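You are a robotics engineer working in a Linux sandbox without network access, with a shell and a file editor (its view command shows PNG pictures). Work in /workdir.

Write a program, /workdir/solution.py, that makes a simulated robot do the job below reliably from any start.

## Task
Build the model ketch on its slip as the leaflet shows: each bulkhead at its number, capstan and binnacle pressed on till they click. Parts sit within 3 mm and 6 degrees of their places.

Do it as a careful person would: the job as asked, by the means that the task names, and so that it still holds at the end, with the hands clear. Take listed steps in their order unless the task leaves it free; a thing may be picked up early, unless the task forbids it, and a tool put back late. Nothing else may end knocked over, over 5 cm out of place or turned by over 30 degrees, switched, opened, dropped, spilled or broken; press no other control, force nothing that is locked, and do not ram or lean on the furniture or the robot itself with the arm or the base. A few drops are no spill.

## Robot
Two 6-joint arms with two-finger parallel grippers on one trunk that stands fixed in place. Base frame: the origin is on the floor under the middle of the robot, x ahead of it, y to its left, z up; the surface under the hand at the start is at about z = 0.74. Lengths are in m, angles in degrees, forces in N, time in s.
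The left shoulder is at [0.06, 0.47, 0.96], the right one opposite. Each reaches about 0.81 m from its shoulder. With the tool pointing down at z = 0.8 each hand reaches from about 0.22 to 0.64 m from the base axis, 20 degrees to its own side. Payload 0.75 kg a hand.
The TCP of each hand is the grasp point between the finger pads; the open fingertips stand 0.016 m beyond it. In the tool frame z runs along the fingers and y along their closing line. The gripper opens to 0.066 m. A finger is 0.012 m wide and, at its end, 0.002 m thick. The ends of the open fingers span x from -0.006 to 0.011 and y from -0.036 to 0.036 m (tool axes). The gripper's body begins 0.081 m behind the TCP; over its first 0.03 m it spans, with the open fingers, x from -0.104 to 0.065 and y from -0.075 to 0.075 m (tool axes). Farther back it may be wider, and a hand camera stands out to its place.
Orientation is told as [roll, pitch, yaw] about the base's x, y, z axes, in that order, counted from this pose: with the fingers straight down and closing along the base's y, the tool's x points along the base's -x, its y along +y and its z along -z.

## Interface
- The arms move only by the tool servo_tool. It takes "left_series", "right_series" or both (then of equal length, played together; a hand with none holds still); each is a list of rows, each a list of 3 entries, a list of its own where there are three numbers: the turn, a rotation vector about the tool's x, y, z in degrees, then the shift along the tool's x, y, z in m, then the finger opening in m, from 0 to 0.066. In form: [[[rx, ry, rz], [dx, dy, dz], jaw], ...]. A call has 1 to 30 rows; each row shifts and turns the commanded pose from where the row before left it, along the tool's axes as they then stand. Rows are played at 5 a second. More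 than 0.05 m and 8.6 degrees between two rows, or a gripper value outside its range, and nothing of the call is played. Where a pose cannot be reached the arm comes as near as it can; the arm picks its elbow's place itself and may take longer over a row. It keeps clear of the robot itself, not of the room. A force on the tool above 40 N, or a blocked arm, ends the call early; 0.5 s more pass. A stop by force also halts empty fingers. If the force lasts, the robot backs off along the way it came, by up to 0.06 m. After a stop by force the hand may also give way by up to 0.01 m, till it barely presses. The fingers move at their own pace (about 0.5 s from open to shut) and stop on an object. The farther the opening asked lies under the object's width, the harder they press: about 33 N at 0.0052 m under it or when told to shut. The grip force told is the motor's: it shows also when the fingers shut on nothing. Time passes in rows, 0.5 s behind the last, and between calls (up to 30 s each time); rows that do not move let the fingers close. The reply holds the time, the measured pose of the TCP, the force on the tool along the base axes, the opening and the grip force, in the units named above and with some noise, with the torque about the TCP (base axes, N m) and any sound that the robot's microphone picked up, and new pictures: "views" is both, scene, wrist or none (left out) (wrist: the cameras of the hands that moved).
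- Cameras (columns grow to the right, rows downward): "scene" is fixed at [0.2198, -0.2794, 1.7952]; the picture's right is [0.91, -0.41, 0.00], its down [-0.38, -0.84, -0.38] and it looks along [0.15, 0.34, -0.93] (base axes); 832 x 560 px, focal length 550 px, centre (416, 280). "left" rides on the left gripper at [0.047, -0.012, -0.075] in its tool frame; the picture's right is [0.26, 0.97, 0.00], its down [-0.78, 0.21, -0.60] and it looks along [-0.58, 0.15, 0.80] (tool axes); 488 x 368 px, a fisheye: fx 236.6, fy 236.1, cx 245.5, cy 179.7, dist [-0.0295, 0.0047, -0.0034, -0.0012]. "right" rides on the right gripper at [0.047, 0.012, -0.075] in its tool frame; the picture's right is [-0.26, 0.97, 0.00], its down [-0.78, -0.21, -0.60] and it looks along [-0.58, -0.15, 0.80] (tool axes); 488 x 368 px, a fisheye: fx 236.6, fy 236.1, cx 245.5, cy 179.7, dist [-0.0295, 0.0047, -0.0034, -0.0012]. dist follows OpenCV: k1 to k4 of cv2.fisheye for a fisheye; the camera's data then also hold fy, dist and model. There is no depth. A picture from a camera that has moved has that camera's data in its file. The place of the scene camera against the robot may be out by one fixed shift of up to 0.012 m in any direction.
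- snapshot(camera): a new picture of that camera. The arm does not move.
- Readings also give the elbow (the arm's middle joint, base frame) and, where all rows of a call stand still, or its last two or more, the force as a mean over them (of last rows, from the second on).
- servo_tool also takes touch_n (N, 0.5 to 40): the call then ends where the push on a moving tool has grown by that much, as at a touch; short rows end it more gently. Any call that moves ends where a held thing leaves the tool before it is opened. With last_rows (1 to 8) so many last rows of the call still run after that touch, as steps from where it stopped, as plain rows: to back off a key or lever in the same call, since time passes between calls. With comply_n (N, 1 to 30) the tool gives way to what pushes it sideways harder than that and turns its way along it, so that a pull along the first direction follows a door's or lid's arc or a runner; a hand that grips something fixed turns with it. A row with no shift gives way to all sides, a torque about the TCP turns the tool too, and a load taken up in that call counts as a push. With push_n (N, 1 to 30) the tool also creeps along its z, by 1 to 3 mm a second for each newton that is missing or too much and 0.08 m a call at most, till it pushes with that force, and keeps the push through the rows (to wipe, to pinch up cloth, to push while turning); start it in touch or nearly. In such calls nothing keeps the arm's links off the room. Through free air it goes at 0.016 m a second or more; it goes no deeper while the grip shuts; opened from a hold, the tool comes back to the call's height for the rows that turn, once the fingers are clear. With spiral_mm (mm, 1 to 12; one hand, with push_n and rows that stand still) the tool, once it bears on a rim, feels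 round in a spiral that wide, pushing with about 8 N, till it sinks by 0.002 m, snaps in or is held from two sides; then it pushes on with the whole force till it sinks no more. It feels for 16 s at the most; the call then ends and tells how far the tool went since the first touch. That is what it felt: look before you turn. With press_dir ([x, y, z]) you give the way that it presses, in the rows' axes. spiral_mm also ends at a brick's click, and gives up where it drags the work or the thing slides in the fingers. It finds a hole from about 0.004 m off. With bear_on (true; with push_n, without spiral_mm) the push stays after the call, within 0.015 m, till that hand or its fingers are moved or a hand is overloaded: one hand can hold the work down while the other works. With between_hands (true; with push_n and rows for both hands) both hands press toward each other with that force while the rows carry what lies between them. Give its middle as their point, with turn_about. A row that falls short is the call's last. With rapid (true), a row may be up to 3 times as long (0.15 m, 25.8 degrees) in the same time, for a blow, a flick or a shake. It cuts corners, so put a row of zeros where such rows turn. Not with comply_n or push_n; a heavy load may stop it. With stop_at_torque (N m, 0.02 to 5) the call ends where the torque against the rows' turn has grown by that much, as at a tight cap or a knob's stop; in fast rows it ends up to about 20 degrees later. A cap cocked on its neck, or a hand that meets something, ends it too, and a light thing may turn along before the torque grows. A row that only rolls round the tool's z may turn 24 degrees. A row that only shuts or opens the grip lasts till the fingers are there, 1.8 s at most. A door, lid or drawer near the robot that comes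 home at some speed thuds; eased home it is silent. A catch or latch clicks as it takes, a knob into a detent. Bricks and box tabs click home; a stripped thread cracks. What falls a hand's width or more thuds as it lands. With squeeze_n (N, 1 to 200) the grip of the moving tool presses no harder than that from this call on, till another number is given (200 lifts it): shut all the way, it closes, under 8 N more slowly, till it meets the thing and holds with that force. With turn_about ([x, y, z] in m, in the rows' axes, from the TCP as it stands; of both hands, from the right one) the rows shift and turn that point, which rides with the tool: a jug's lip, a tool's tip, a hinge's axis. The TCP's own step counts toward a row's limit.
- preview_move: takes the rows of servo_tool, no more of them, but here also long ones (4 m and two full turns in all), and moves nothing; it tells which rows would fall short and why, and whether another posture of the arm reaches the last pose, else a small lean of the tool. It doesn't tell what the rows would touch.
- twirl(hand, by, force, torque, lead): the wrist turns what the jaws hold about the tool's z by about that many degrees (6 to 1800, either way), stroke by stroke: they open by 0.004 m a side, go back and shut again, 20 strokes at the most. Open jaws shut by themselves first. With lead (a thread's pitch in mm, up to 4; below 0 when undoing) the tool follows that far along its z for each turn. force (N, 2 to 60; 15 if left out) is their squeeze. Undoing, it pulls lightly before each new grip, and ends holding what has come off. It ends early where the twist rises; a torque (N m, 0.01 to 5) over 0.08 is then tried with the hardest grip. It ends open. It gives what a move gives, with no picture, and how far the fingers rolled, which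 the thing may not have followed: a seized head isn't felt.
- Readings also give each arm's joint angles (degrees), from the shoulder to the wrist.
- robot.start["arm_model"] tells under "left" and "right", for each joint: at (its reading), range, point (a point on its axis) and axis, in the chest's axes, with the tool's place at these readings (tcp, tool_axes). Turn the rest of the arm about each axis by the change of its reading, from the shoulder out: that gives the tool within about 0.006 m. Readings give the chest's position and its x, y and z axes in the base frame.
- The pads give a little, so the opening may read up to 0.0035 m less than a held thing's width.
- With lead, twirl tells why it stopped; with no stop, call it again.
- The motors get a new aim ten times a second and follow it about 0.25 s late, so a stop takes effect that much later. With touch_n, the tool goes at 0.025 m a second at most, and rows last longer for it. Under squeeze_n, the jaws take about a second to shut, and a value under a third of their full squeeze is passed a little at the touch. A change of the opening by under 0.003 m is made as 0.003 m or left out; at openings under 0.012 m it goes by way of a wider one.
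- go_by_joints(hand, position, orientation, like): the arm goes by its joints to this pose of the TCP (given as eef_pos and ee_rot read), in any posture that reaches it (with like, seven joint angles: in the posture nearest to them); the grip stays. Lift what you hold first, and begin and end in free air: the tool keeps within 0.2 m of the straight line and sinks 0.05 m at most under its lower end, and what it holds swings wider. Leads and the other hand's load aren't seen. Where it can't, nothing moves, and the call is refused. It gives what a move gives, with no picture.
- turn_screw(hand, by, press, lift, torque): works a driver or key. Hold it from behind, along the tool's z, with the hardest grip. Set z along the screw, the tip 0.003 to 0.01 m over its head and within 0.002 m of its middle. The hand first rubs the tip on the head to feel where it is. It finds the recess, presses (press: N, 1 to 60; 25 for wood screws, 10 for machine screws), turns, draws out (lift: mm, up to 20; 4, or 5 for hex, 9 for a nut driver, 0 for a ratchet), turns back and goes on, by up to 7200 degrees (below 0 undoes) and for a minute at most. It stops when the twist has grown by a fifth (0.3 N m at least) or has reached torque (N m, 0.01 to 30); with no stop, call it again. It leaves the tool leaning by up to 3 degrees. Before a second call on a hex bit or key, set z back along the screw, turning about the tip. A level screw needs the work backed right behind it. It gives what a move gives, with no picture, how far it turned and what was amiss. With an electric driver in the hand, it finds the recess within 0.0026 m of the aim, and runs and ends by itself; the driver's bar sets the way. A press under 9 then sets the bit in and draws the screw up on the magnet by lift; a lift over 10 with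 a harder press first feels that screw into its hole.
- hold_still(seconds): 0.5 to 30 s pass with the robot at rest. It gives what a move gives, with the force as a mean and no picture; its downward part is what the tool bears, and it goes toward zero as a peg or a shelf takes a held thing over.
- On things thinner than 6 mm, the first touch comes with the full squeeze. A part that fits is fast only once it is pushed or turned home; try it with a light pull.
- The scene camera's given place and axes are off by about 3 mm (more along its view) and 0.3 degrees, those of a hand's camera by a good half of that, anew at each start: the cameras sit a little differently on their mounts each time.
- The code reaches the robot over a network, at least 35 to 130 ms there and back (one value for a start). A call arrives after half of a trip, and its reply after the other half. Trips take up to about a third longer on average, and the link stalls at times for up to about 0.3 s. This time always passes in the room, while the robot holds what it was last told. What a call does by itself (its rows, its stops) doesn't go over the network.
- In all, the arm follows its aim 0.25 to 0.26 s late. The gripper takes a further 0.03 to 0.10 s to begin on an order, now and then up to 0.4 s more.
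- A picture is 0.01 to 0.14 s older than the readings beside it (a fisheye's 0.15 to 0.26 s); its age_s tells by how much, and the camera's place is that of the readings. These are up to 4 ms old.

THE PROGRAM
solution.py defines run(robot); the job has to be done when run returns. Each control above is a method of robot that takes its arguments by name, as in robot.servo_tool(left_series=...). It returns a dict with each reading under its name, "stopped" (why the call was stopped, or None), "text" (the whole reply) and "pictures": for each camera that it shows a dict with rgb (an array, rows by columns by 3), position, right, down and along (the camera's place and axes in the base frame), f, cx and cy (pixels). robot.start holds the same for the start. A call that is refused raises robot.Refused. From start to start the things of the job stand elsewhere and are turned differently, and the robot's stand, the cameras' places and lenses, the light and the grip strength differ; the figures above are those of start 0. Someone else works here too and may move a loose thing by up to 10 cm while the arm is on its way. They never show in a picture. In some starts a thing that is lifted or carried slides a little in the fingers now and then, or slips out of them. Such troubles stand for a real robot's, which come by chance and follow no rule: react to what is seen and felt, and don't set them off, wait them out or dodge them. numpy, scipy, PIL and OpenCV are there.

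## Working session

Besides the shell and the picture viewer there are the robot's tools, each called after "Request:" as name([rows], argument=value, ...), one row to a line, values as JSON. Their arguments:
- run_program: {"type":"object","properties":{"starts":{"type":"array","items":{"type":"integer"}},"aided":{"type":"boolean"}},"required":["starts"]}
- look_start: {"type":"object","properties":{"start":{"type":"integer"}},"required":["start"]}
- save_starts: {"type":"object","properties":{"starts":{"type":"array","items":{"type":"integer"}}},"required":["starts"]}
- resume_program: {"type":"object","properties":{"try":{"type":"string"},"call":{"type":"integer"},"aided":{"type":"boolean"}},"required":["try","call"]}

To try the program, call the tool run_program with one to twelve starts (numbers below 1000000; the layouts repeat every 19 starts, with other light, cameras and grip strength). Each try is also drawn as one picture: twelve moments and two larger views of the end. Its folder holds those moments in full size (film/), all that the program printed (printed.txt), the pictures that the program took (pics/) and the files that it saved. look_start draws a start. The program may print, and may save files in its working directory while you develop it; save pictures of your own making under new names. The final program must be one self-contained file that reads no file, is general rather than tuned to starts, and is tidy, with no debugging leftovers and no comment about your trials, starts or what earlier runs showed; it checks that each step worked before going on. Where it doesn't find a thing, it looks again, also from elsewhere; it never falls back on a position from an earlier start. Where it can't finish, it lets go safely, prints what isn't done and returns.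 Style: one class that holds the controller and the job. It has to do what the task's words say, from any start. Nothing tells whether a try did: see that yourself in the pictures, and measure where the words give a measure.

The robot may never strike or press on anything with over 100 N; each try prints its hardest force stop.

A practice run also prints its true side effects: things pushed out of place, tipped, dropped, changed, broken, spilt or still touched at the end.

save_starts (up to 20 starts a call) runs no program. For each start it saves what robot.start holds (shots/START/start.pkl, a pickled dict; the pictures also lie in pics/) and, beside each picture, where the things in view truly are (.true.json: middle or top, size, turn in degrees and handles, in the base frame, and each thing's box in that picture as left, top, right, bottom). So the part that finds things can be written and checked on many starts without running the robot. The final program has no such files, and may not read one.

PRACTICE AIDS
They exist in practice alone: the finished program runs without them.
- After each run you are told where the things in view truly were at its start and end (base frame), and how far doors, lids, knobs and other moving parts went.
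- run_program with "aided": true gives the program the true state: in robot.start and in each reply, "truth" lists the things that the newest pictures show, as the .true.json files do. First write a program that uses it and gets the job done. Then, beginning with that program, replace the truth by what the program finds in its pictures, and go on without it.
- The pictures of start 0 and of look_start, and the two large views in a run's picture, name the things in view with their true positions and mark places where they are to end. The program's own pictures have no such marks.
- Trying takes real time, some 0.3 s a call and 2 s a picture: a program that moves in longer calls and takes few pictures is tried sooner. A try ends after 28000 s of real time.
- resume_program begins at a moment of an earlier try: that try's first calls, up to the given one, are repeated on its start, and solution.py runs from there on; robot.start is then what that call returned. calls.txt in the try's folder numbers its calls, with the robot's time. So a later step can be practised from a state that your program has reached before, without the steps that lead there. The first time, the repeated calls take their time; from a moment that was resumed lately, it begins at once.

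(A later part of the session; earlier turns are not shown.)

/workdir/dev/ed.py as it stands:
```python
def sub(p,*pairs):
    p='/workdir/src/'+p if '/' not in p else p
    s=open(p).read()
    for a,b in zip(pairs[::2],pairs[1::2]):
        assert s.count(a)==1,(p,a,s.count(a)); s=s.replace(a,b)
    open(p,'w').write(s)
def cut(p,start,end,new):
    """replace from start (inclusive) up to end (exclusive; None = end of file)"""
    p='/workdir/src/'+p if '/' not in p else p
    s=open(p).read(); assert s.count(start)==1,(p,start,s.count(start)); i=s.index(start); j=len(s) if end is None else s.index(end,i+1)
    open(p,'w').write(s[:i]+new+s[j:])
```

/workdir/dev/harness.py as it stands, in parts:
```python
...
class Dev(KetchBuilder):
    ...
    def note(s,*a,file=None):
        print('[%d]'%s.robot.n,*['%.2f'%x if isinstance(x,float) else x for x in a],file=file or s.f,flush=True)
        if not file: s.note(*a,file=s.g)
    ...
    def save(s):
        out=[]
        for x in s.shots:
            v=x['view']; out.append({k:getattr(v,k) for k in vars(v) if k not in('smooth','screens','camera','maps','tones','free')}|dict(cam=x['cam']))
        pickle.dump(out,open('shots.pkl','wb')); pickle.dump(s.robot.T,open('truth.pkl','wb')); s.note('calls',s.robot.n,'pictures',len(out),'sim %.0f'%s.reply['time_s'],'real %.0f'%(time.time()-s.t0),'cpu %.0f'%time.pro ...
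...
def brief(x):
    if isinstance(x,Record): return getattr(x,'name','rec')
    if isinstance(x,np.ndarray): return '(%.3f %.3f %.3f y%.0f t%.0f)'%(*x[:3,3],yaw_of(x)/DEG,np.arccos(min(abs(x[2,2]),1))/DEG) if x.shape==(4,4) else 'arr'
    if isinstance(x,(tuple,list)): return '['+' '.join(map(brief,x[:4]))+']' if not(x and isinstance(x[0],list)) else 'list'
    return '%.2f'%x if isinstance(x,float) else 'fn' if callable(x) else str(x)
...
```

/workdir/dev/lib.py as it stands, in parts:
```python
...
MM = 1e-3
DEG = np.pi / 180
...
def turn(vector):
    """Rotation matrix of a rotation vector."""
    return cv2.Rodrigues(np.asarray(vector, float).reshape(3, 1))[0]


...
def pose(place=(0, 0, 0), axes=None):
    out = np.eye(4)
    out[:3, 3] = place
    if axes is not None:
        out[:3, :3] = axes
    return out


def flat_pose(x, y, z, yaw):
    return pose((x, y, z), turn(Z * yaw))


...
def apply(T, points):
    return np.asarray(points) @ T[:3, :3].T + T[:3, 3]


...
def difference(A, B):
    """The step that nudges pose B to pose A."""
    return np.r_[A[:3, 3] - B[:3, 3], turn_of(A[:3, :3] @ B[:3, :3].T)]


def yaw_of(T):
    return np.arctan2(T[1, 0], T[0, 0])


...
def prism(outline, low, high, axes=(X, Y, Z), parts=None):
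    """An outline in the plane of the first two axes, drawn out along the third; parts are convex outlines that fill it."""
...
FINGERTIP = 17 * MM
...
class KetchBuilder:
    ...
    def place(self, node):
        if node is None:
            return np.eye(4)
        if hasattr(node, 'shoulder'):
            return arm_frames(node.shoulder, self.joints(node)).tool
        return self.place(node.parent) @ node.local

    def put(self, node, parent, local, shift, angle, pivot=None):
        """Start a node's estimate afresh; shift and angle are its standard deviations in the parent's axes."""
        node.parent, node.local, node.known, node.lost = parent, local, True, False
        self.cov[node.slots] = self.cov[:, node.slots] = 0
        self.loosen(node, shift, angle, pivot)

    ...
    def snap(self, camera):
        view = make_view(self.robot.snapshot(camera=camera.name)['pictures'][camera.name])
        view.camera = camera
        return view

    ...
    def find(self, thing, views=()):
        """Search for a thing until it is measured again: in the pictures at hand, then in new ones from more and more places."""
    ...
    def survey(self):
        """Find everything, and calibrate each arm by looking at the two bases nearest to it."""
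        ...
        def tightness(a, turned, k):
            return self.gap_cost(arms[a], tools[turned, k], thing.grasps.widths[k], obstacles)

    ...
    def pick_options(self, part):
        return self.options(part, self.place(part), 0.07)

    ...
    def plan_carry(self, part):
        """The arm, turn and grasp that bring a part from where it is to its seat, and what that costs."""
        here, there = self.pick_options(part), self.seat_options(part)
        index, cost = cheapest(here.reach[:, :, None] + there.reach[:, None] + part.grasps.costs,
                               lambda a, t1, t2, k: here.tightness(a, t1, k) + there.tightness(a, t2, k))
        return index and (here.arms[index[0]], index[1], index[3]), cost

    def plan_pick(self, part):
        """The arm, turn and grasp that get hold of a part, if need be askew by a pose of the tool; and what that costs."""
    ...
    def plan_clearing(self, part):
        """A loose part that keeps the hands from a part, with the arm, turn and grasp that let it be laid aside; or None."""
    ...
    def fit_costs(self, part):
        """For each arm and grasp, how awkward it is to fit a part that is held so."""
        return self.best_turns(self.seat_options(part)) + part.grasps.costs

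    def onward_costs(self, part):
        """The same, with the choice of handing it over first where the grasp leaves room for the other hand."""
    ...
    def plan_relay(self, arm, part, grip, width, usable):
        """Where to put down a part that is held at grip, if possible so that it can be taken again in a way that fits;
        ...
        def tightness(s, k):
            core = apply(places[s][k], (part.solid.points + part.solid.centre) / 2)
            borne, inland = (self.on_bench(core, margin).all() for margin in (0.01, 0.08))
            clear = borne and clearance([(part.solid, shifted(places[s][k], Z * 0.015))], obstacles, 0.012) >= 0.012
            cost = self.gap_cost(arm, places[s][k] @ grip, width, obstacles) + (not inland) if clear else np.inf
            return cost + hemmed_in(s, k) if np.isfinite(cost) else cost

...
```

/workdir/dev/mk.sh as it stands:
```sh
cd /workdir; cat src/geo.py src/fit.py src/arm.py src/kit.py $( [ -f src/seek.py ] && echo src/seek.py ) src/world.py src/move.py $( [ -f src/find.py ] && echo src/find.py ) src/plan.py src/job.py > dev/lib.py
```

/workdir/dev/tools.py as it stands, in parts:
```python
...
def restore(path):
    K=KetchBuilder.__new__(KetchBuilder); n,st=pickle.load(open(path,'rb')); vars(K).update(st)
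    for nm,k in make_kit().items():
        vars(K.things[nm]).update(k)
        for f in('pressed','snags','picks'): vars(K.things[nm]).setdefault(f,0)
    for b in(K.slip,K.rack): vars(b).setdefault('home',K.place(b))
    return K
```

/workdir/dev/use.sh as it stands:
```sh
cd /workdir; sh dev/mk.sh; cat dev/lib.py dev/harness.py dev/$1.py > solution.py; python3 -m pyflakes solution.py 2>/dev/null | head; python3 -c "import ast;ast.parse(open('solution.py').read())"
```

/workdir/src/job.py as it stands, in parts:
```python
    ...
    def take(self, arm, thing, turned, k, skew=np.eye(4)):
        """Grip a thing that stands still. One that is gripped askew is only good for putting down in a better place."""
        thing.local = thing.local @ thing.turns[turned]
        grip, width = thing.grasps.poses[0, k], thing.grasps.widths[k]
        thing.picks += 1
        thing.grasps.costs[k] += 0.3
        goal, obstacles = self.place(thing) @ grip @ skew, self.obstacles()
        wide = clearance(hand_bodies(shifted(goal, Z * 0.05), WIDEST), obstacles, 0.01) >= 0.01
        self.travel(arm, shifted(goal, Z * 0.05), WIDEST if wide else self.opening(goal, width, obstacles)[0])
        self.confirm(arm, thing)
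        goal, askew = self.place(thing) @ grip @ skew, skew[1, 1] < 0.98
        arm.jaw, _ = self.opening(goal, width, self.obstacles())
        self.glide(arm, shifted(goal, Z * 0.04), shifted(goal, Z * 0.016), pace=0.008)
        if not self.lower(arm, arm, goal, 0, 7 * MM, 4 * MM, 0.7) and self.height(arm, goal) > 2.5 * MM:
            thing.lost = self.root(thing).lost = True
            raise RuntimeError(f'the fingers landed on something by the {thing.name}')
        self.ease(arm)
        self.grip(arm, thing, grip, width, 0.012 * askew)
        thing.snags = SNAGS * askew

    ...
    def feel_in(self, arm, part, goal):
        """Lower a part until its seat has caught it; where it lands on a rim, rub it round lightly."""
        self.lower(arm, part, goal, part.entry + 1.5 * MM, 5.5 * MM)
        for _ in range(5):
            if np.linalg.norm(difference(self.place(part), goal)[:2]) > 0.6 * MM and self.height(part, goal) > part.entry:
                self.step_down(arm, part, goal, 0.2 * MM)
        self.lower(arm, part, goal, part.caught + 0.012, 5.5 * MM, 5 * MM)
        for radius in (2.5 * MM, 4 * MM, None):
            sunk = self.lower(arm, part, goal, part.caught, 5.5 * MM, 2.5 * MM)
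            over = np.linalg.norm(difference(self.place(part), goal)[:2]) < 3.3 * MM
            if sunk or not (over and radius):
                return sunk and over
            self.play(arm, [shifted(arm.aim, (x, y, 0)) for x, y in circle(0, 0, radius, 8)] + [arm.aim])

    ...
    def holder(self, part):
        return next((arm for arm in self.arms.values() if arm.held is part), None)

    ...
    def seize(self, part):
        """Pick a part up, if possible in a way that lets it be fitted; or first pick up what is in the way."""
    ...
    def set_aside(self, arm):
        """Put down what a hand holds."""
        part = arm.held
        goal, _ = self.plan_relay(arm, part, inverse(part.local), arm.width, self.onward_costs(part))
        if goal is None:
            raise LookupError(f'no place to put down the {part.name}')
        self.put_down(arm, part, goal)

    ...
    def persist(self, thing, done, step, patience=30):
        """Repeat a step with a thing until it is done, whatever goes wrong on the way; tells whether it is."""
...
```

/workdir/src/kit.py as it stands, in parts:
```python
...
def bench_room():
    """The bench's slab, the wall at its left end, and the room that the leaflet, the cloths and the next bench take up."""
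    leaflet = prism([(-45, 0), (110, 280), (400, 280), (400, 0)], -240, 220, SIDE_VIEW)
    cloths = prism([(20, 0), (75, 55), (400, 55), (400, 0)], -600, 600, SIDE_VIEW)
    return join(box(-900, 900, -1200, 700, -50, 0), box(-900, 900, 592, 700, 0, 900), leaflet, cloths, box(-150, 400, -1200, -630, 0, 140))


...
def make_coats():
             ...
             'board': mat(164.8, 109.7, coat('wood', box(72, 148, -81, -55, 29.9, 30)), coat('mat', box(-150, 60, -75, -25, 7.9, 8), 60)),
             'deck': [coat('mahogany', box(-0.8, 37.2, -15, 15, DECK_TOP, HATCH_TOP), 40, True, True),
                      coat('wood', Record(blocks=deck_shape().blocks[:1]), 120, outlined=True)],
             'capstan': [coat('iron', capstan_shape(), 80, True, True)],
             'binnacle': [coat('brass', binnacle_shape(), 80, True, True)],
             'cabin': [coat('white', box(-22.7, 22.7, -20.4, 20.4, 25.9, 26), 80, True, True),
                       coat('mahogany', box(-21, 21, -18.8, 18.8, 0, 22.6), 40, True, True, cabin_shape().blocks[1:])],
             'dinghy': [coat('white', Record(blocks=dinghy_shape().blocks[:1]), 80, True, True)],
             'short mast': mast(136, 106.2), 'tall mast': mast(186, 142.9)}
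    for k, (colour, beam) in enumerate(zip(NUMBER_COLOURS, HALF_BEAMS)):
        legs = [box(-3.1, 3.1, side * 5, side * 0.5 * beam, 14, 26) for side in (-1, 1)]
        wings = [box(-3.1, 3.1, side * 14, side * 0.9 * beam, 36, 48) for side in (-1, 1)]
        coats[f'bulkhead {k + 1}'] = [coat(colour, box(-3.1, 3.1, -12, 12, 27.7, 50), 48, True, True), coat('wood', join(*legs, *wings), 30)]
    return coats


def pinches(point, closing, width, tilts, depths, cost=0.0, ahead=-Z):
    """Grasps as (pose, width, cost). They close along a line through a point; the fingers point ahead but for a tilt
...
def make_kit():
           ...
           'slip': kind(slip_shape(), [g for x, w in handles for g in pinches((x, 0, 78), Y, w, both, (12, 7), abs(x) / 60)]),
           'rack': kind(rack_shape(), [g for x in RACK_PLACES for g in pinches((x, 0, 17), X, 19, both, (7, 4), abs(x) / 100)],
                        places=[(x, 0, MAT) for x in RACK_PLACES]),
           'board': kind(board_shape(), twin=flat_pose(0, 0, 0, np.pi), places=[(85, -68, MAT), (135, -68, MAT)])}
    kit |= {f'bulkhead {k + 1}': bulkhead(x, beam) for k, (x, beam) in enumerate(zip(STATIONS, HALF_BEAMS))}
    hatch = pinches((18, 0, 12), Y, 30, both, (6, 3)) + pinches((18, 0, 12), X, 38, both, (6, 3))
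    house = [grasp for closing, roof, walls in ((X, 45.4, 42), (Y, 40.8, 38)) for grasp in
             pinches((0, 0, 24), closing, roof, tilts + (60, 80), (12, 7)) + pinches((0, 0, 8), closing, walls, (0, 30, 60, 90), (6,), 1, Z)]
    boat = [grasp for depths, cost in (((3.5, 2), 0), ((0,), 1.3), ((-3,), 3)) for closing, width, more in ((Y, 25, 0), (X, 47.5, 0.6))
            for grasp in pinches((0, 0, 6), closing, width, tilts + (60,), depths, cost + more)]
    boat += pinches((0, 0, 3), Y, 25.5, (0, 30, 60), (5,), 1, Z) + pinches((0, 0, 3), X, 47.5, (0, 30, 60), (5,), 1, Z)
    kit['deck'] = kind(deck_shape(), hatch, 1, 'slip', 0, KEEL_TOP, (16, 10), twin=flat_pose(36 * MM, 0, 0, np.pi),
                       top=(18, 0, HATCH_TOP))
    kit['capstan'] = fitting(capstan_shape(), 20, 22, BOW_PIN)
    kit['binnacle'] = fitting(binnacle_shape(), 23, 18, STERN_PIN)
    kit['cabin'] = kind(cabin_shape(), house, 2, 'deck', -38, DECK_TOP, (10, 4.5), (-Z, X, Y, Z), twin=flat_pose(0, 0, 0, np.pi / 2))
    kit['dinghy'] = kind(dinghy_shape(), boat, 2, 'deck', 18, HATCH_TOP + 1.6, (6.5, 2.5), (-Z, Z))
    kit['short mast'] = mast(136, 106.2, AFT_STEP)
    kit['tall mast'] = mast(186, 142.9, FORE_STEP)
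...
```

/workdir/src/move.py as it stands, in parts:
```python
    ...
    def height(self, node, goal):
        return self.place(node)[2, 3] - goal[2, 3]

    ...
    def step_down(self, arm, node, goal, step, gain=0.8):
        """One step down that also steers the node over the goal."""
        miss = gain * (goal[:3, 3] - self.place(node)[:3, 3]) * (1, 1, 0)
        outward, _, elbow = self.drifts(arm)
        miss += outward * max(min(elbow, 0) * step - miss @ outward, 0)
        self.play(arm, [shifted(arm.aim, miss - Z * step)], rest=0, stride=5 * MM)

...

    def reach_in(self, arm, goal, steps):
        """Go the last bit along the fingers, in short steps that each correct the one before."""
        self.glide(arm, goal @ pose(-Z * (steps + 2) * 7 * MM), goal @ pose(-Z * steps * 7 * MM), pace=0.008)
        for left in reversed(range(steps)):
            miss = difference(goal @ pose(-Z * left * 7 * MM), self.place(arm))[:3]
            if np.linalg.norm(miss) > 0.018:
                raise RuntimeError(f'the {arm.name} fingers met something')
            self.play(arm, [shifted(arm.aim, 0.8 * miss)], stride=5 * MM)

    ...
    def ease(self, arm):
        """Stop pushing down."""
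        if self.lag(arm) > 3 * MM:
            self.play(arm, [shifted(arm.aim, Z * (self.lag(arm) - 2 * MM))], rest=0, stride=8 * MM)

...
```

```bash
cd /workdir && cat > dev/p1.py <<'EOF'
from ed import *
sub('job.py',"""            raise RuntimeError(f'the fingers landed on something by the {thing.name}')
        self.ease(arm)
""","""            raise RuntimeError(f'the fingers landed on something by the {thing.name}')
        self.ease(arm)
        self.centre(arm, arm, goal, -2 * MM, 1.5 * MM, 3)
""","""        for _ in range(5):
            if np.linalg.norm(difference(self.place(part), goal)[:2]) > 0.6 * MM and self.height(part, goal) > part.entry:
                self.step_down(arm, part, goal, 0.2 * MM)
""","""        self.centre(arm, part, goal, part.entry, 0.6 * MM, 5)
""")
sub('move.py','''    def reach_in(self''','''    def centre(self, arm, node, goal, height, miss, steps):
        """Steer the node to within miss of the line over the goal, as long as it is higher than height."""
        for _ in range(steps):
            if np.linalg.norm(difference(self.place(node), goal)[:2]) > miss and self.height(node, goal) > height:
                self.step_down(arm, node, goal, 0.2 * MM)

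    def reach_in(self''')
sub('kit.py',"""    boat = [grasp for depths, cost in (((3.5, 2), 0), ((0,), 1.3), ((-3,), 3)) for closing, width, more in ((Y, 25, 0), (X, 47.5, 0.6))
            for grasp in pinches((0, 0, 6), closing, width, tilts + (60,), depths, cost + more)]
""","""    boat = pinches((0, 0, 6), Y, 25, tilts + (60,), (3.5, 2)) + pinches((0, 0, 6), Y, 25, tilts + (60,), (0,), 1.3)
    boat += pinches((0, 0, 10), X, 47.5, tilts + (60,), (8, 6, 4), 0.6)
""","cloths = prism([(20, 0), (75, 55),","cloths = prism([(50, 0), (75, 55),")
EOF
cd dev && PYTHONPATH=. python3 p1.py; cd ..; sh dev/mk.sh; cat > dev/c100.py <<'EOF'
from tools import *
K=restore('/workdir/runs/047_start304/cp_dinghy.pkl')
p=K.things['dinghy']
def b(x): return '(%.3f %.3f %.3f y%.0f t%.0f)'%(*x[:3,3],yaw_of(x)/DEG,np.arccos(min(abs(x[2,2]),1))/DEG)
def rep():
    pl,c=K.plan_carry(p); print('carry',pl and (pl[0].name,*pl[1:]),c)
    pl,c=K.plan_pick(p); print('pick',pl and (pl[0].name,pl[1],pl[2],b(pl[3])),c)
    if pl:
        T=K.place(p)@p.grasps.poses[pl[1],pl[2]]@pl[3]; print(b(T),'tip',apply(T,Z*FINGERTIP),'x axis',T[:3,0], 'tip in part',apply(p.grasps.poses[0,pl[2]],Z*FINGERTIP)/MM)
    return pl
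print(b(K.place(p))); rep()
print(K.plan_clearing(p)[1][1:])
K.put(K.things['tall mast'],None,pose((.31,-.124,.756),turn(Y*90*DEG)),MM,DEG)
pl=rep()
o=K.pick_options(p)
for t in (0,1):
  for k in range(len(p.grasps.widths)):
    if np.isfinite(o.reach[1,t,k]) and np.isfinite(o.tightness(1,t,k)): print(t,k,round(o.reach[1,t,k],2),round(o.tightness(1,t,k),2),round(p.grasps.costs[k],2),(apply(p.grasps.poses[0,k],Z*FINGERTIP)/MM).round(1))
g=p.grasps.poses[0,pl[2]]; r=K.arms['right']
goal,c=K.plan_relay(r,p,g,.047,K.onward_costs(p)); print('relay',b(goal),c)
print(K.fit_costs(p)[:,pl[2]])
for x,y,yaw in((.658,-.249,28),(.668,-.246,28),(.657,-.272,168),(.682,-.298,-49)):
    K.put(p,None,flat_pose(x,y,.74,yaw*DEG),MM,DEG); print(x,y,yaw); rep()
EOF
cd dev; python3 c100.py
```

```text
(0.628 -0.260 0.748 y90 t26)
carry None inf
pick None inf
(np.int64(11), np.int64(49))
carry None inf
pick ('right', np.int64(1), np.int64(62), '(0.000 0.000 0.000 y0 t0)') 1.0614037654863449
(0.629 -0.259 0.769 y1 t19) tip [ 0.634 -0.259  0.753] x axis [0.947 0.015 0.322] tip in part [0.    2.828 7.172]
1 54 1.53 0.14 0.8 [0.  4.6 3.4]
1 55 1.49 0.06 0.92 [0.  3.4 5.1]
1 56 1.45 0.07 1.04 [0.  2.3 6.7]
1 57 1.53 0.25 0.8 [0.  4.6 3.4]
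1 58 1.49 0.27 0.92 [0.  3.4 5.1]
1 59 1.45 0.18 1.04 [0.  2.3 6.7]
1 60 0.68 0.14 0.94 [0.  5.7 4.3]
1 61 0.66 0.11 1.06 [0.  4.2 5.8]
1 62 0.64 0.07 1.18 [0.  2.8 7.2]
relay (0.358 -0.236 0.748 y-120 t0) 2.7759760816378387
[inf inf]
0.658 -0.249 28
carry ('right', np.int64(1), np.int64(29)) 3.327710942891407
pick ('right', np.int64(1), np.int64(29), '(0.000 0.000 0.000 y0 t0)') 1.640158826787226
(0.652 -0.252 0.761 y-152 t25) tip [ 0.658 -0.249  0.746] x axis [-0.8   -0.425 -0.423] tip in part [-0.  0.  6.]
0.668 -0.246 28
carry ('right', np.int64(1), np.int64(29)) 3.516441179745456
pick ('right', np.int64(1), np.int64(29), '(0.000 0.000 0.000 y0 t0)') 1.8288890636412747
(0.662 -0.249 0.761 y-152 t25) tip [ 0.668 -0.246  0.746] x axis [-0.8   -0.425 -0.423] tip in part [-0.  0.  6.]
0.657 -0.272 168
carry ('right', np.int64(0), np.int64(28)) 3.0957681696378763
pick ('right', np.int64(0), np.int64(28), '(0.000 0.000 0.000 y0 t0)') 1.4351069625689905
(0.650 -0.271 0.761 y-12 t25) tip [ 0.657 -0.272  0.746] x axis [ 0.887 -0.188  0.423] tip in part [-0.  0.  6.]
0.682 -0.298 -49
carry None inf
pick ('right', np.int64(1), np.int64(31), '(-0.003 -0.003 -0.001 y-21 t18)') 6.764141461567935
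(0.674 -0.294 0.762 y158 t37) tip [ 0.684 -0.297  0.749] x axis [-0.741  0.298 -0.602] tip in part [0. 0. 6.]
```

```bash
cd /workdir && cat > dev/p1.py <<'EOF'
from ed import *
sub('kit.py',"""    boat = pinches((0, 0, 6), Y, 25, tilts + (60,), (3.5, 2)) + pinches((0, 0, 6), Y, 25, tilts + (60,), (0,), 1.3)
    boat += pinches((0, 0, 10), X, 47.5, tilts + (60,), (8, 6, 4), 0.6)
""","""    holds = ((6, Y, 25, (3.5, 2), 0), (6, Y, 25, (0.5,), 3), (10, X, 47.5, (8, 6.5), 0.6), (10, X, 47.5, (4.5,), 3))
    boat = [grasp for z, closing, width, *more in holds for grasp in pinches((0, 0, z), closing, width, tilts + (60,), *more)]
""")
EOF
cd dev && PYTHONPATH=. python3 p1.py; cd ..; sh dev/mk.sh; cd dev; python3 c100.py
cat > m13.py <<'EOF'
def run(robot):
    d=Dev(robot)
    try:
        d.make_room=lambda p: False
        d.persist(d.bench, lambda _: all(arm.calibrated for arm in d.arms.values()), lambda _: d.survey(), 14)
        p=d.things['dinghy']; d.task=p
        def step(p):
            busy=[a for a in d.arms.values() if a.held and a.held is not p]
            if p.lost: d.find(p)
            elif busy: d.set_aside(busy[0])
            else: d.seize(p)
        for k in range(2):
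            ok=d.persist(p,lambda p: d.holder(p),step); d.note('HELD',bool(ok),ok and ok.width/MM)
            if not ok: break
            d.snap(ok.camera)
            d.persist(p,lambda p: not d.holder(p),lambda p: d.set_aside(d.holder(p)),4)
    except Exception: d.note(traceback.format_exc())
    d.save(); print('\n'*3000)
EOF
sh use.sh m13
```

```text
(0.628 -0.260 0.748 y90 t26)
carry None inf
pick None inf
(np.int64(11), np.int64(49))
carry None inf
pick ('right', np.int64(1), np.int64(52), '(0.000 0.000 0.000 y0 t0)') 1.1006585576917258
(0.630 -0.259 0.765 y1 t19) tip [ 0.635 -0.26   0.749] x axis [0.947 0.015 0.322] tip in part [0.    5.657 4.343]
1 48 1.53 0.14 0.8 [0.  4.6 3.4]
1 49 1.5 0.06 0.89 [0.  3.7 4.7]
1 50 1.53 0.25 0.8 [0.  4.6 3.4]
1 51 1.5 0.29 0.89 [0.  3.7 4.7]
1 52 0.68 0.14 0.94 [0.  5.7 4.3]
1 53 0.67 0.15 1.03 [0.  4.6 5.4]
1 66 1.46 0.07 3.2 [0.  2.6 6.3]
1 67 1.46 0.17 3.2 [0.  2.6 6.3]
1 68 0.65 0.07 3.34 [0.  3.2 6.8]
relay (0.358 -0.236 0.748 y30 t0) 5.214684457550561
[inf inf]
0.658 -0.249 28
carry ('right', np.int64(1), np.int64(29)) 6.21451921851866
pick ('right', np.int64(1), np.int64(29), '(0.000 0.000 0.000 y0 t0)') 3.334680147084054
(0.652 -0.252 0.761 y-152 t25) tip [ 0.658 -0.249  0.746] x axis [-0.8   -0.425 -0.423] tip in part [-0.211  0.     5.547]
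0.668 -0.246 28
carry ('right', np.int64(1), np.int64(29)) 6.405460589344697
pick ('right', np.int64(1), np.int64(29), '(0.000 0.000 0.000 y0 t0)') 3.525621517910091
(0.662 -0.249 0.761 y-152 t25) tip [ 0.668 -0.246  0.746] x axis [-0.8   -0.425 -0.423] tip in part [-0.211  0.     5.547]
0.657 -0.272 168
carry ('right', np.int64(0), np.int64(9)) 3.4909057716936696
pick ('right', np.int64(0), np.int64(28), '(0.000 0.000 0.000 y0 t0)') 2.028544272676743
(0.650 -0.271 0.761 y-12 t25) tip [ 0.657 -0.272  0.746] x axis [ 0.887 -0.188  0.423] tip in part [-0.211  0.     5.547]
0.682 -0.298 -49
carry None inf
pick ('right', np.int64(1), np.int64(31), '(-0.003 -0.003 -0.001 y-21 t18)') 7.42617107318765
(0.675 -0.294 0.762 y158 t37) tip [ 0.684 -0.297  0.748] x axis [-0.741  0.298 -0.602] tip in part [-0.287  0.     5.59 ]
```

Request:
run_program(starts=[304,285,323,342,361,380,399,266,190], aided=true)

```text
start 304: the program ran to its end; ended at 150 s after 44 calls; force stops 0; side effects: none; picture: runs/048_start304/film.png
truly, at the start (base frame, m): keel building slip middle [0.552, 0.097, 0.791], turned -87.0 degrees; bulkhead middle [0.426, 0.439, 0.773], turned -2.0 degrees; bulkhead middle [0.558, 0.435, 0.773], turned -2.0 degrees; bulkhead middle [0.338, 0.442, 0.773], turned -2.0 degrees; bulkhead middle [0.602, 0.433, 0.773], turned -2.0 degrees; bulkhead middle [0.47, 0.438, 0.773], turned -2.0 degrees; bulkhead middle [0.382, 0.44, 0.773], turned -2.0 degrees; bulkhead middle [0.514, 0.436, 0.773], turned -2.0 degrees; ship deck middle [0.453, -0.192, 0.76], turned 0.0 degrees; ship cabin middle [0.274, -0.288, 0.758], turned -47.0 degrees; dinghy middle [0.629, -0.266, 0.753], turned -90.0 degrees; short mast middle [0.54, -0.308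, 0.816], turned -90.0 degrees; tall mast middle [0.59, -0.308, 0.841], turned -90.0 degrees; capstan middle [0.437, -0.324, 0.761], turned -90.0 degrees; binnacle middle [0.485, -0.292, 0.764], turned -90.0 degrees; ship fittings board middle [0.455, -0.24, 0.755], turned -90.0 degrees
truly, at the end (base frame, m): keel building slip middle [0.552, 0.097, 0.791], turned -87.0 degrees; bulkhead middle [0.426, 0.439, 0.773], turned -2.0 degrees; bulkhead middle [0.558, 0.435, 0.773], turned -2.0 degrees; bulkhead middle [0.338, 0.442, 0.773], turned -2.0 degrees; bulkhead middle [0.602, 0.433, 0.773], turned -2.0 degrees; bulkhead middle [0.47, 0.438, 0.773], turned -2.0 degrees; bulkhead middle [0.382, 0.44, 0.773], turned -2.0 degrees; bulkhead middle [0.514, 0.436, 0.773], turned -2.0 degrees; ship deck middle [0.453, -0.192, 0.76], turned 0.0 degrees; ship cabin middle [0.274, -0.288, 0.758], turned -47.0 degrees; dinghy middle [0.629, -0.266, 0.753], turned -90.0 degrees; short mast middle [0.54, -0.308, 0.816], turned -90.0 degrees; tall mast middle [0.59, -0.308, 0.841], turned -90.0 degrees; capstan middle [0.437, -0.324, 0.761], turned -90.0 degrees; binnacle middle [0.485, -0.292, 0.764], turned -90.0 degrees; bulkhead board middle [0.47, 0.438, 0.75], turned -92.0 degrees

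start 285: the program ran to its end; ended at 128 s after 40 calls; force stops 0; side effects: none; picture: runs/048_start285/film.png
truly, at the start (base frame, m): keel building slip middle [0.552, 0.097, 0.791], turned -87.0 degrees; bulkhead middle [0.426, 0.439, 0.773], turned -2.0 degrees; bulkhead middle [0.558, 0.435, 0.773], turned -2.0 degrees; bulkhead middle [0.338, 0.442, 0.773], turned -2.0 degrees; bulkhead middle [0.602, 0.433, 0.773], turned -2.0 degrees; bulkhead middle [0.47, 0.438, 0.773], turned -2.0 degrees; bulkhead middle [0.382, 0.44, 0.773], turned -2.0 degrees; bulkhead middle [0.514, 0.436, 0.773], turned -2.0 degrees; ship deck middle [0.453, -0.192, 0.76], turned 0.0 degrees; ship cabin middle [0.274, -0.288, 0.758], turned -47.0 degrees; dinghy middle [0.629, -0.266, 0.753], turned -90.0 degrees; short mast middle [0.54, -0.308, 0.816], turned -90.0 degrees; tall mast middle [0.59, -0.308, 0.841], turned -90.0 degrees; capstan middle [0.437, -0.324, 0.761], turned -90.0 degrees; binnacle middle [0.485, -0.292, 0.764], turned -90.0 degrees; bulkhead board middle [0.47, 0.438, 0.75], turned -92.0 degrees
truly, at the end (base frame, m): keel building slip middle [0.552, 0.097, 0.791], turned -87.0 degrees; bulkhead middle [0.426, 0.439, 0.773], turned -2.0 degrees; bulkhead middle [0.558, 0.435, 0.773], turned -2.0 degrees; bulkhead middle [0.338, 0.442, 0.773], turned -2.0 degrees; bulkhead middle [0.602, 0.433, 0.773], turned -2.0 degrees; bulkhead middle [0.47, 0.438, 0.773], turned -2.0 degrees; bulkhead middle [0.382, 0.44, 0.773], turned -2.0 degrees; bulkhead middle [0.514, 0.436, 0.773], turned -2.0 degrees; ship deck middle [0.453, -0.192, 0.76], turned 0.0 degrees; ship cabin middle [0.274, -0.288, 0.758], turned -47.0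 degrees; dinghy middle [0.629, -0.266, 0.753], turned -90.0 degrees; short mast middle [0.54, -0.308, 0.816], turned -90.0 degrees; tall mast middle [0.59, -0.308, 0.841], turned -90.0 degrees; capstan middle [0.437, -0.324, 0.761], turned -90.0 degrees; binnacle middle [0.485, -0.292, 0.764], turned -90.0 degrees; bulkhead board middle [0.47, 0.438, 0.75], turned -92.0 degrees

start 323: the program ran to its end; ended at 141 s after 41 calls; force stops 0; side effects: none; picture: runs/048_start323/film.png
truly, at the start (base frame, m): keel building slip middle [0.552, 0.097, 0.791], turned -87.0 degrees; bulkhead middle [0.426, 0.439, 0.773], turned -2.0 degrees; bulkhead middle [0.558, 0.435, 0.773], turned -2.0 degrees; bulkhead middle [0.338, 0.442, 0.773], turned -2.0 degrees; bulkhead middle [0.602, 0.433, 0.773], turned -2.0 degrees; bulkhead middle [0.47, 0.438, 0.773], turned -2.0 degrees; bulkhead middle [0.382, 0.44, 0.773], turned -2.0 degrees; bulkhead middle [0.514, 0.436, 0.773], turned -2.0 degrees; ship deck middle [0.453, -0.192, 0.76], turned 0.0 degrees; ship cabin middle [0.274, -0.288, 0.758], turned -47.0 degrees; dinghy middle [0.629, -0.266, 0.753], turned -90.0 degrees; short mast middle [0.54, -0.308, 0.816], turned -90.0 degrees; tall mast middle [0.59, -0.308, 0.841], turned -90.0 degrees; capstan middle [0.437, -0.324, 0.761], turned -90.0 degrees; binnacle middle [0.485, -0.292, 0.764], turned -90.0 degrees; ship fittings board middle [0.455, -0.24, 0.755], turned -90.0 degrees
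truly, at the end (base frame, m): keel building slip middle [0.552, 0.097, 0.791], turned -87.0 degrees; bulkhead middle [0.426, 0.439, 0.773], turned -2.0 degrees; bulkhead middle [0.558, 0.435, 0.773], turned -2.0 degrees; bulkhead middle [0.338, 0.442, 0.773], turned -2.0 degrees; bulkhead middle [0.602, 0.433, 0.773], turned -2.0 degrees; bulkhead middle [0.47, 0.438, 0.773], turned -2.0 degrees; bulkhead middle [0.382, 0.44, 0.773], turned -2.0 degrees; bulkhead middle [0.514, 0.436, 0.773], turned -2.0 degrees; ship deck middle [0.453, -0.192, 0.76], turned 0.0 degrees; ship cabin middle [0.274, -0.288, 0.758], turned -47.0 degrees; dinghy middle [0.629, -0.266, 0.753], turned -90.0 degrees; short mast middle [0.54, -0.308, 0.816], turned -90.0 degrees; tall mast middle [0.59, -0.308, 0.841], turned -90.0 degrees; binnacle middle [0.485, -0.292, 0.764], turned -90.0 degrees; ship fittings board middle [0.455, -0.24, 0.755], turned -90.0 degrees; bulkhead board middle [0.47, 0.438, 0.75], turned -92.0 degrees

start 342: the program ran to its end; ended at 152 s after 47 calls; force stops 0; side effects: none; picture: runs/048_start342/film.png
truly, at the start (base frame, m): keel building slip middle [0.552, 0.097, 0.791], turned -87.0 degrees; bulkhead middle [0.426, 0.439, 0.773], turned -2.0 degrees; bulkhead middle [0.558, 0.435, 0.773], turned -2.0 degrees; bulkhead middle [0.338, 0.442, 0.773], turned -2.0 degrees; bulkhead middle [0.602, 0.433, 0.773], turned -2.0 degrees; bulkhead middle [0.47, 0.438, 0.773], turned -2.0 degrees; bulkhead middle [0.382, 0.44, 0.773], turned -2.0 degrees; bulkhead middle [0.514, 0.436, 0.773], turned -2.0 degrees; ship deck middle [0.453, -0.192, 0.76], turned 0.0 degrees; ship cabin middle [0.274, -0.288, 0.758],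 turned -47.0 degrees; dinghy middle [0.629, -0.266, 0.753], turned -90.0 degrees; short mast middle [0.54, -0.308, 0.816], turned -90.0 degrees; tall mast middle [0.59, -0.308, 0.841], turned -90.0 degrees; capstan middle [0.437, -0.324, 0.761], turned -90.0 degrees; binnacle middle [0.485, -0.292, 0.764], turned -90.0 degrees; ship fittings board middle [0.455, -0.24, 0.755], turned -90.0 degrees
truly, at the end (base frame, m): keel building slip middle [0.552, 0.097, 0.791], turned -87.0 degrees; bulkhead middle [0.426, 0.439, 0.773], turned -2.0 degrees; bulkhead middle [0.558, 0.435, 0.773], turned -2.0 degrees; bulkhead middle [0.338, 0.442, 0.773], turned -2.0 degrees; bulkhead middle [0.602, 0.433, 0.773], turned -2.0 degrees; bulkhead middle [0.47, 0.438, 0.773], turned -2.0 degrees; bulkhead middle [0.382, 0.44, 0.773], turned -2.0 degrees; bulkhead middle [0.514, 0.436, 0.773], turned -2.0 degrees; ship deck middle [0.453, -0.192, 0.76], turned 0.0 degrees; ship cabin middle [0.274, -0.288, 0.758], turned -47.0 degrees; dinghy middle [0.629, -0.266, 0.753], turned -90.0 degrees; short mast middle [0.54, -0.308, 0.816], turned -90.0 degrees; tall mast middle [0.59, -0.308, 0.841], turned -90.0 degrees; capstan middle [0.437, -0.324, 0.761], turned -90.0 degrees; binnacle middle [0.485, -0.292, 0.764], turned -90.0 degrees; bulkhead board middle [0.47, 0.438, 0.75], turned -92.0 degrees

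start 361: the program ran to its end; ended at 141 s after 40 calls; force stops 0; side effects: none; picture: runs/048_start361/film.png
truly, at the start (base frame, m): keel building slip middle [0.552, 0.097, 0.791], turned -87.0 degrees; bulkhead middle [0.426, 0.439, 0.773], turned -2.0 degrees; bulkhead middle [0.558, 0.435, 0.773], turned -2.0 degrees; bulkhead middle [0.338, 0.442, 0.773], turned -2.0 degrees; bulkhead middle [0.602, 0.433, 0.773], turned -2.0 degrees; bulkhead middle [0.47, 0.438, 0.773], turned -2.0 degrees; bulkhead middle [0.382, 0.44, 0.773], turned -2.0 degrees; bulkhead middle [0.514, 0.436, 0.773], turned -2.0 degrees; ship deck middle [0.453, -0.192, 0.76], turned 0.0 degrees; ship cabin middle [0.274, -0.288, 0.758], turned -47.0 degrees; dinghy middle [0.629, -0.266, 0.753], turned -90.0 degrees; short mast middle [0.54, -0.308, 0.816], turned -90.0 degrees; tall mast middle [0.59, -0.308, 0.841], turned -90.0 degrees; capstan middle [0.437, -0.324, 0.761], turned -90.0 degrees; binnacle middle [0.485, -0.292, 0.764], turned -90.0 degrees; ship fittings board middle [0.455, -0.24, 0.755], turned -90.0 degrees
truly, at the end (base frame, m): keel building slip middle [0.552, 0.097, 0.791], turned -87.0 degrees; bulkhead middle [0.426, 0.439, 0.773], turned -2.0 degrees; bulkhead middle [0.558, 0.435, 0.773], turned -2.0 degrees; bulkhead middle [0.338, 0.442, 0.773], turned -2.0 degrees; bulkhead middle [0.602, 0.433, 0.773], turned -2.0 degrees; bulkhead middle [0.47, 0.438, 0.773], turned -2.0 degrees; bulkhead middle [0.382, 0.44, 0.773], turned -2.0 degrees; bulkhead middle [0.514, 0.436, 0.773], turned -2.0 degrees; ship deck middle [0.453, -0.192, 0.76], turned 0.0 degrees; ship cabin middle [0.274, -0.288, 0.758], turned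 -47.0 degrees; dinghy middle [0.629, -0.266, 0.753], turned -90.0 degrees; short mast middle [0.54, -0.308, 0.816], turned -90.0 degrees; tall mast middle [0.59, -0.308, 0.841], turned -90.0 degrees; bulkhead board middle [0.47, 0.438, 0.75], turned -92.0 degrees; ship fittings board middle [0.455, -0.24, 0.755], turned -90.0 degrees; yellow cloth middle [0.738, -0.24, 0.766], its own corners [[0.715, -0.24, 0.741], [0.771, -0.342, 0.756], [0.801, -0.157, 0.76], [0.755, -0.102, 0.742]], 21% lying open

start 380: the program ran to its end; ended at 134 s after 41 calls; force stops 0; side effects: none; picture: runs/048_start380/film.png
truly, at the start (base frame, m): keel building slip middle [0.552, 0.097, 0.791], turned -87.0 degrees; bulkhead middle [0.426, 0.439, 0.773], turned -2.0 degrees; bulkhead middle [0.558, 0.435, 0.773], turned -2.0 degrees; bulkhead middle [0.338, 0.442, 0.773], turned -2.0 degrees; bulkhead middle [0.602, 0.433, 0.773], turned -2.0 degrees; bulkhead middle [0.47, 0.438, 0.773], turned -2.0 degrees; bulkhead middle [0.382, 0.44, 0.773], turned -2.0 degrees; bulkhead middle [0.514, 0.436, 0.773], turned -2.0 degrees; ship deck middle [0.453, -0.192, 0.76], turned 0.0 degrees; ship cabin middle [0.274, -0.288, 0.758], turned -47.0 degrees; dinghy middle [0.629, -0.266, 0.753], turned -90.0 degrees; short mast middle [0.54, -0.308, 0.816], turned -90.0 degrees; tall mast middle [0.59, -0.308, 0.841], turned -90.0 degrees; capstan middle [0.437, -0.324, 0.761], turned -90.0 degrees; binnacle middle [0.485, -0.292, 0.764], turned -90.0 degrees; bulkhead board middle [0.47, 0.438, 0.75], turned -92.0 degrees
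truly, at the end (base frame, m): keel building slip middle [0.552, 0.097, 0.791], turned -87.0 degrees; bulkhead middle [0.426, 0.439, 0.773], turned -2.0 degrees; bulkhead middle [0.558, 0.435, 0.773], turned -2.0 degrees; bulkhead middle [0.338, 0.442, 0.773], turned -2.0 degrees; bulkhead middle [0.602, 0.433, 0.773], turned -2.0 degrees; bulkhead middle [0.47, 0.438, 0.773], turned -2.0 degrees; bulkhead middle [0.382, 0.44, 0.773], turned -2.0 degrees; bulkhead middle [0.514, 0.436, 0.773], turned -2.0 degrees; ship deck middle [0.453, -0.192, 0.76], turned 0.0 degrees; ship cabin middle [0.274, -0.288, 0.758], turned -47.0 degrees; dinghy middle [0.629, -0.266, 0.753], turned -90.0 degrees; short mast middle [0.54, -0.308, 0.816], turned -90.0 degrees; tall mast middle [0.59, -0.308, 0.841], turned -90.0 degrees; capstan middle [0.437, -0.324, 0.761], turned -90.0 degrees; binnacle middle [0.485, -0.292, 0.764], turned -90.0 degrees; bulkhead board middle [0.47, 0.438, 0.75], turned -92.0 degrees

start 399: the program ran to its end; ended at 139 s after 42 calls; force stops 0; side effects: none; picture: runs/048_start399/film.png
truly, at the start (base frame, m): keel building slip middle [0.552, 0.097, 0.791], turned -87.0 degrees; bulkhead middle [0.426, 0.439, 0.773], turned -2.0 degrees; bulkhead middle [0.558, 0.435, 0.773], turned -2.0 degrees; bulkhead middle [0.338, 0.442, 0.773], turned -2.0 degrees; bulkhead middle [0.602, 0.433, 0.773], turned -2.0 degrees; bulkhead middle [0.47, 0.438, 0.773], turned -2.0 degrees; bulkhead middle [0.382, 0.44, 0.773], turned -2.0 degrees; bulkhead middle [0.514, 0.436, 0.773], turned -2.0 degrees; ship deck middle [0.453, -0.192, 0.76], turned 0.0 degrees; ship cabin middle [0.274, -0.288, 0.758], turned -47.0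 degrees; dinghy middle [0.629, -0.266, 0.753], turned -90.0 degrees; short mast middle [0.54, -0.308, 0.816], turned -90.0 degrees; tall mast middle [0.59, -0.308, 0.841], turned -90.0 degrees; capstan middle [0.437, -0.324, 0.761], turned -90.0 degrees; binnacle middle [0.485, -0.292, 0.764], turned -90.0 degrees; ship fittings board middle [0.455, -0.24, 0.755], turned -90.0 degrees
truly, at the end (base frame, m): keel building slip middle [0.552, 0.097, 0.791], turned -87.0 degrees; bulkhead middle [0.426, 0.439, 0.773], turned -2.0 degrees; bulkhead middle [0.558, 0.435, 0.773], turned -2.0 degrees; bulkhead middle [0.338, 0.442, 0.773], turned -2.0 degrees; bulkhead middle [0.602, 0.433, 0.773], turned -2.0 degrees; bulkhead middle [0.47, 0.438, 0.773], turned -2.0 degrees; bulkhead middle [0.382, 0.44, 0.773], turned -2.0 degrees; bulkhead middle [0.514, 0.436, 0.773], turned -2.0 degrees; ship deck middle [0.453, -0.192, 0.76], turned 0.0 degrees; ship cabin middle [0.274, -0.288, 0.758], turned -47.0 degrees; dinghy middle [0.629, -0.266, 0.753], turned -90.0 degrees; short mast middle [0.54, -0.308, 0.816], turned -90.0 degrees; tall mast middle [0.59, -0.308, 0.841], turned -90.0 degrees; capstan middle [0.437, -0.324, 0.761], turned -90.0 degrees; binnacle middle [0.485, -0.292, 0.764], turned -90.0 degrees; bulkhead board middle [0.47, 0.438, 0.75], turned -92.0 degrees

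start 266: the program ran to its end; ended at 135 s after 40 calls; force stops 0; side effects: none; picture: runs/048_start266/film.png
truly, at the start (base frame, m): keel building slip middle [0.552, 0.097, 0.791], turned -87.0 degrees; bulkhead middle [0.426, 0.439, 0.773], turned -2.0 degrees; bulkhead middle [0.558, 0.435, 0.773], turned -2.0 degrees; bulkhead middle [0.338, 0.442, 0.773], turned -2.0 degrees; bulkhead middle [0.602, 0.433, 0.773], turned -2.0 degrees; bulkhead middle [0.47, 0.438, 0.773], turned -2.0 degrees; bulkhead middle [0.382, 0.44, 0.773], turned -2.0 degrees; bulkhead middle [0.514, 0.436, 0.773], turned -2.0 degrees; ship deck middle [0.453, -0.192, 0.76], turned 0.0 degrees; ship cabin middle [0.274, -0.288, 0.758], turned -47.0 degrees; dinghy middle [0.629, -0.266, 0.753], turned -90.0 degrees; short mast middle [0.54, -0.308, 0.816], turned -90.0 degrees; tall mast middle [0.59, -0.308, 0.841], turned -90.0 degrees; capstan middle [0.437, -0.324, 0.761], turned -90.0 degrees; binnacle middle [0.485, -0.292, 0.764], turned -90.0 degrees; ship fittings board middle [0.455, -0.24, 0.755], turned -90.0 degrees
truly, at the end (base frame, m): keel building slip middle [0.552, 0.097, 0.791], turned -87.0 degrees; bulkhead middle [0.426, 0.439, 0.773], turned -2.0 degrees; bulkhead middle [0.558, 0.435, 0.773], turned -2.0 degrees; bulkhead middle [0.338, 0.442, 0.773], turned -2.0 degrees; bulkhead middle [0.602, 0.433, 0.773], turned -2.0 degrees; bulkhead middle [0.47, 0.438, 0.773], turned -2.0 degrees; bulkhead middle [0.382, 0.44, 0.773], turned -2.0 degrees; bulkhead middle [0.514, 0.436, 0.773], turned -2.0 degrees; ship deck middle [0.453, -0.192, 0.76], turned 0.0 degrees; ship cabin middle [0.274, -0.288, 0.758], turned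 -47.0 degrees; dinghy middle [0.629, -0.266, 0.753], turned -90.0 degrees; short mast middle [0.54, -0.308, 0.816], turned -90.0 degrees; tall mast middle [0.59, -0.308, 0.841], turned -90.0 degrees; binnacle middle [0.485, -0.292, 0.764], turned -90.0 degrees; ship fittings board middle [0.455, -0.24, 0.755], turned -90.0 degrees; bulkhead board middle [0.47, 0.438, 0.75], turned -92.0 degrees

start 190: the program ran to its end; ended at 139 s after 42 calls; force stops 0; side effects: none; picture: runs/048_start190/film.png
truly, at the start (base frame, m): keel building slip middle [0.552, 0.097, 0.791], turned -87.0 degrees; bulkhead middle [0.426, 0.439, 0.773], turned -2.0 degrees; bulkhead middle [0.558, 0.435, 0.773], turned -2.0 degrees; bulkhead middle [0.338, 0.442, 0.773], turned -2.0 degrees; bulkhead middle [0.602, 0.433, 0.773], turned -2.0 degrees; bulkhead middle [0.47, 0.438, 0.773], turned -2.0 degrees; bulkhead middle [0.382, 0.44, 0.773], turned -2.0 degrees; bulkhead middle [0.514, 0.436, 0.773], turned -2.0 degrees; ship deck middle [0.453, -0.192, 0.76], turned 0.0 degrees; ship cabin middle [0.274, -0.288, 0.758], turned -47.0 degrees; dinghy middle [0.629, -0.266, 0.753], turned -90.0 degrees; short mast middle [0.54, -0.308, 0.816], turned -90.0 degrees; tall mast middle [0.59, -0.308, 0.841], turned -90.0 degrees; capstan middle [0.437, -0.324, 0.761], turned -90.0 degrees; binnacle middle [0.485, -0.292, 0.764], turned -90.0 degrees; ship fittings board middle [0.455, -0.24, 0.755], turned -90.0 degrees
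truly, at the end (base frame, m): keel building slip middle [0.552, 0.097, 0.791], turned -87.0 degrees; bulkhead middle [0.426, 0.439, 0.773], turned -2.0 degrees; bulkhead middle [0.558, 0.435, 0.773], turned -2.0 degrees; bulkhead middle [0.338, 0.442, 0.773], turned -2.0 degrees; bulkhead middle [0.602, 0.433, 0.773], turned -2.0 degrees; bulkhead middle [0.47, 0.438, 0.773], turned -2.0 degrees; bulkhead middle [0.382, 0.44, 0.773], turned -2.0 degrees; bulkhead middle [0.514, 0.436, 0.773], turned -2.0 degrees; ship deck middle [0.453, -0.192, 0.76], turned 0.0 degrees; ship cabin middle [0.274, -0.288, 0.758], turned -47.0 degrees; dinghy middle [0.629, -0.266, 0.753], turned -90.0 degrees; short mast middle [0.54, -0.308, 0.816], turned -90.0 degrees; tall mast middle [0.59, -0.308, 0.841], turned -90.0 degrees; binnacle middle [0.485, -0.292, 0.764], turned -90.0 degrees; ship fittings board middle [0.455, -0.24, 0.755], turned -90.0 degrees; bulkhead board middle [0.47, 0.438, 0.75], turned -92.0 degrees
```

```bash
cd /workdir && tail -12 runs/048_start304/log.txt | cut -c1-200
```

```text
  File "solution.py", line 2609, in <lambda>
    d.persist(d.bench, lambda _: all(arm.calibrated for arm in d.arms.values()), lambda _: d.survey(), 14)
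                                                                                           ~~~~~~~~^^
  File "solution.py", line 2555, in survey
    super().survey(); s.note('SURVEY sim %.0f'%s.reply['time_s'],[a.errors[0]/DEG for a in s.arms.values()]); s.checkpoint('survey')
                                                                                                              ~~~~~~~~~~~~^^^^^^^^^^
  File "solution.py", line 2562, in checkpoint
    pickle.dump((s.robot.n,st),open('cp_%s.pkl'%tag.replace(' ',''),'wb')); s.note('== checkpoint',tag)
    ~~~~~~~~~~~^^^^^^^^^^^^^^^^^^^^^^^^^^^^^^^^^^^^^^^^^^^^^^^^^^^^^^^^^^^
AttributeError: Can't get local object 'run.<locals>.<lambda>'

[44] calls 44 pictures 17 sim 150 real 163 cpu 34 rss 418
```

```bash
cd /workdir && sed -i 's/        d.make_room=lambda p: False/        Dev.make_room=lambda s,p: False/' dev/m13.py && sh dev/use.sh m13
```

```text
(no output)
```

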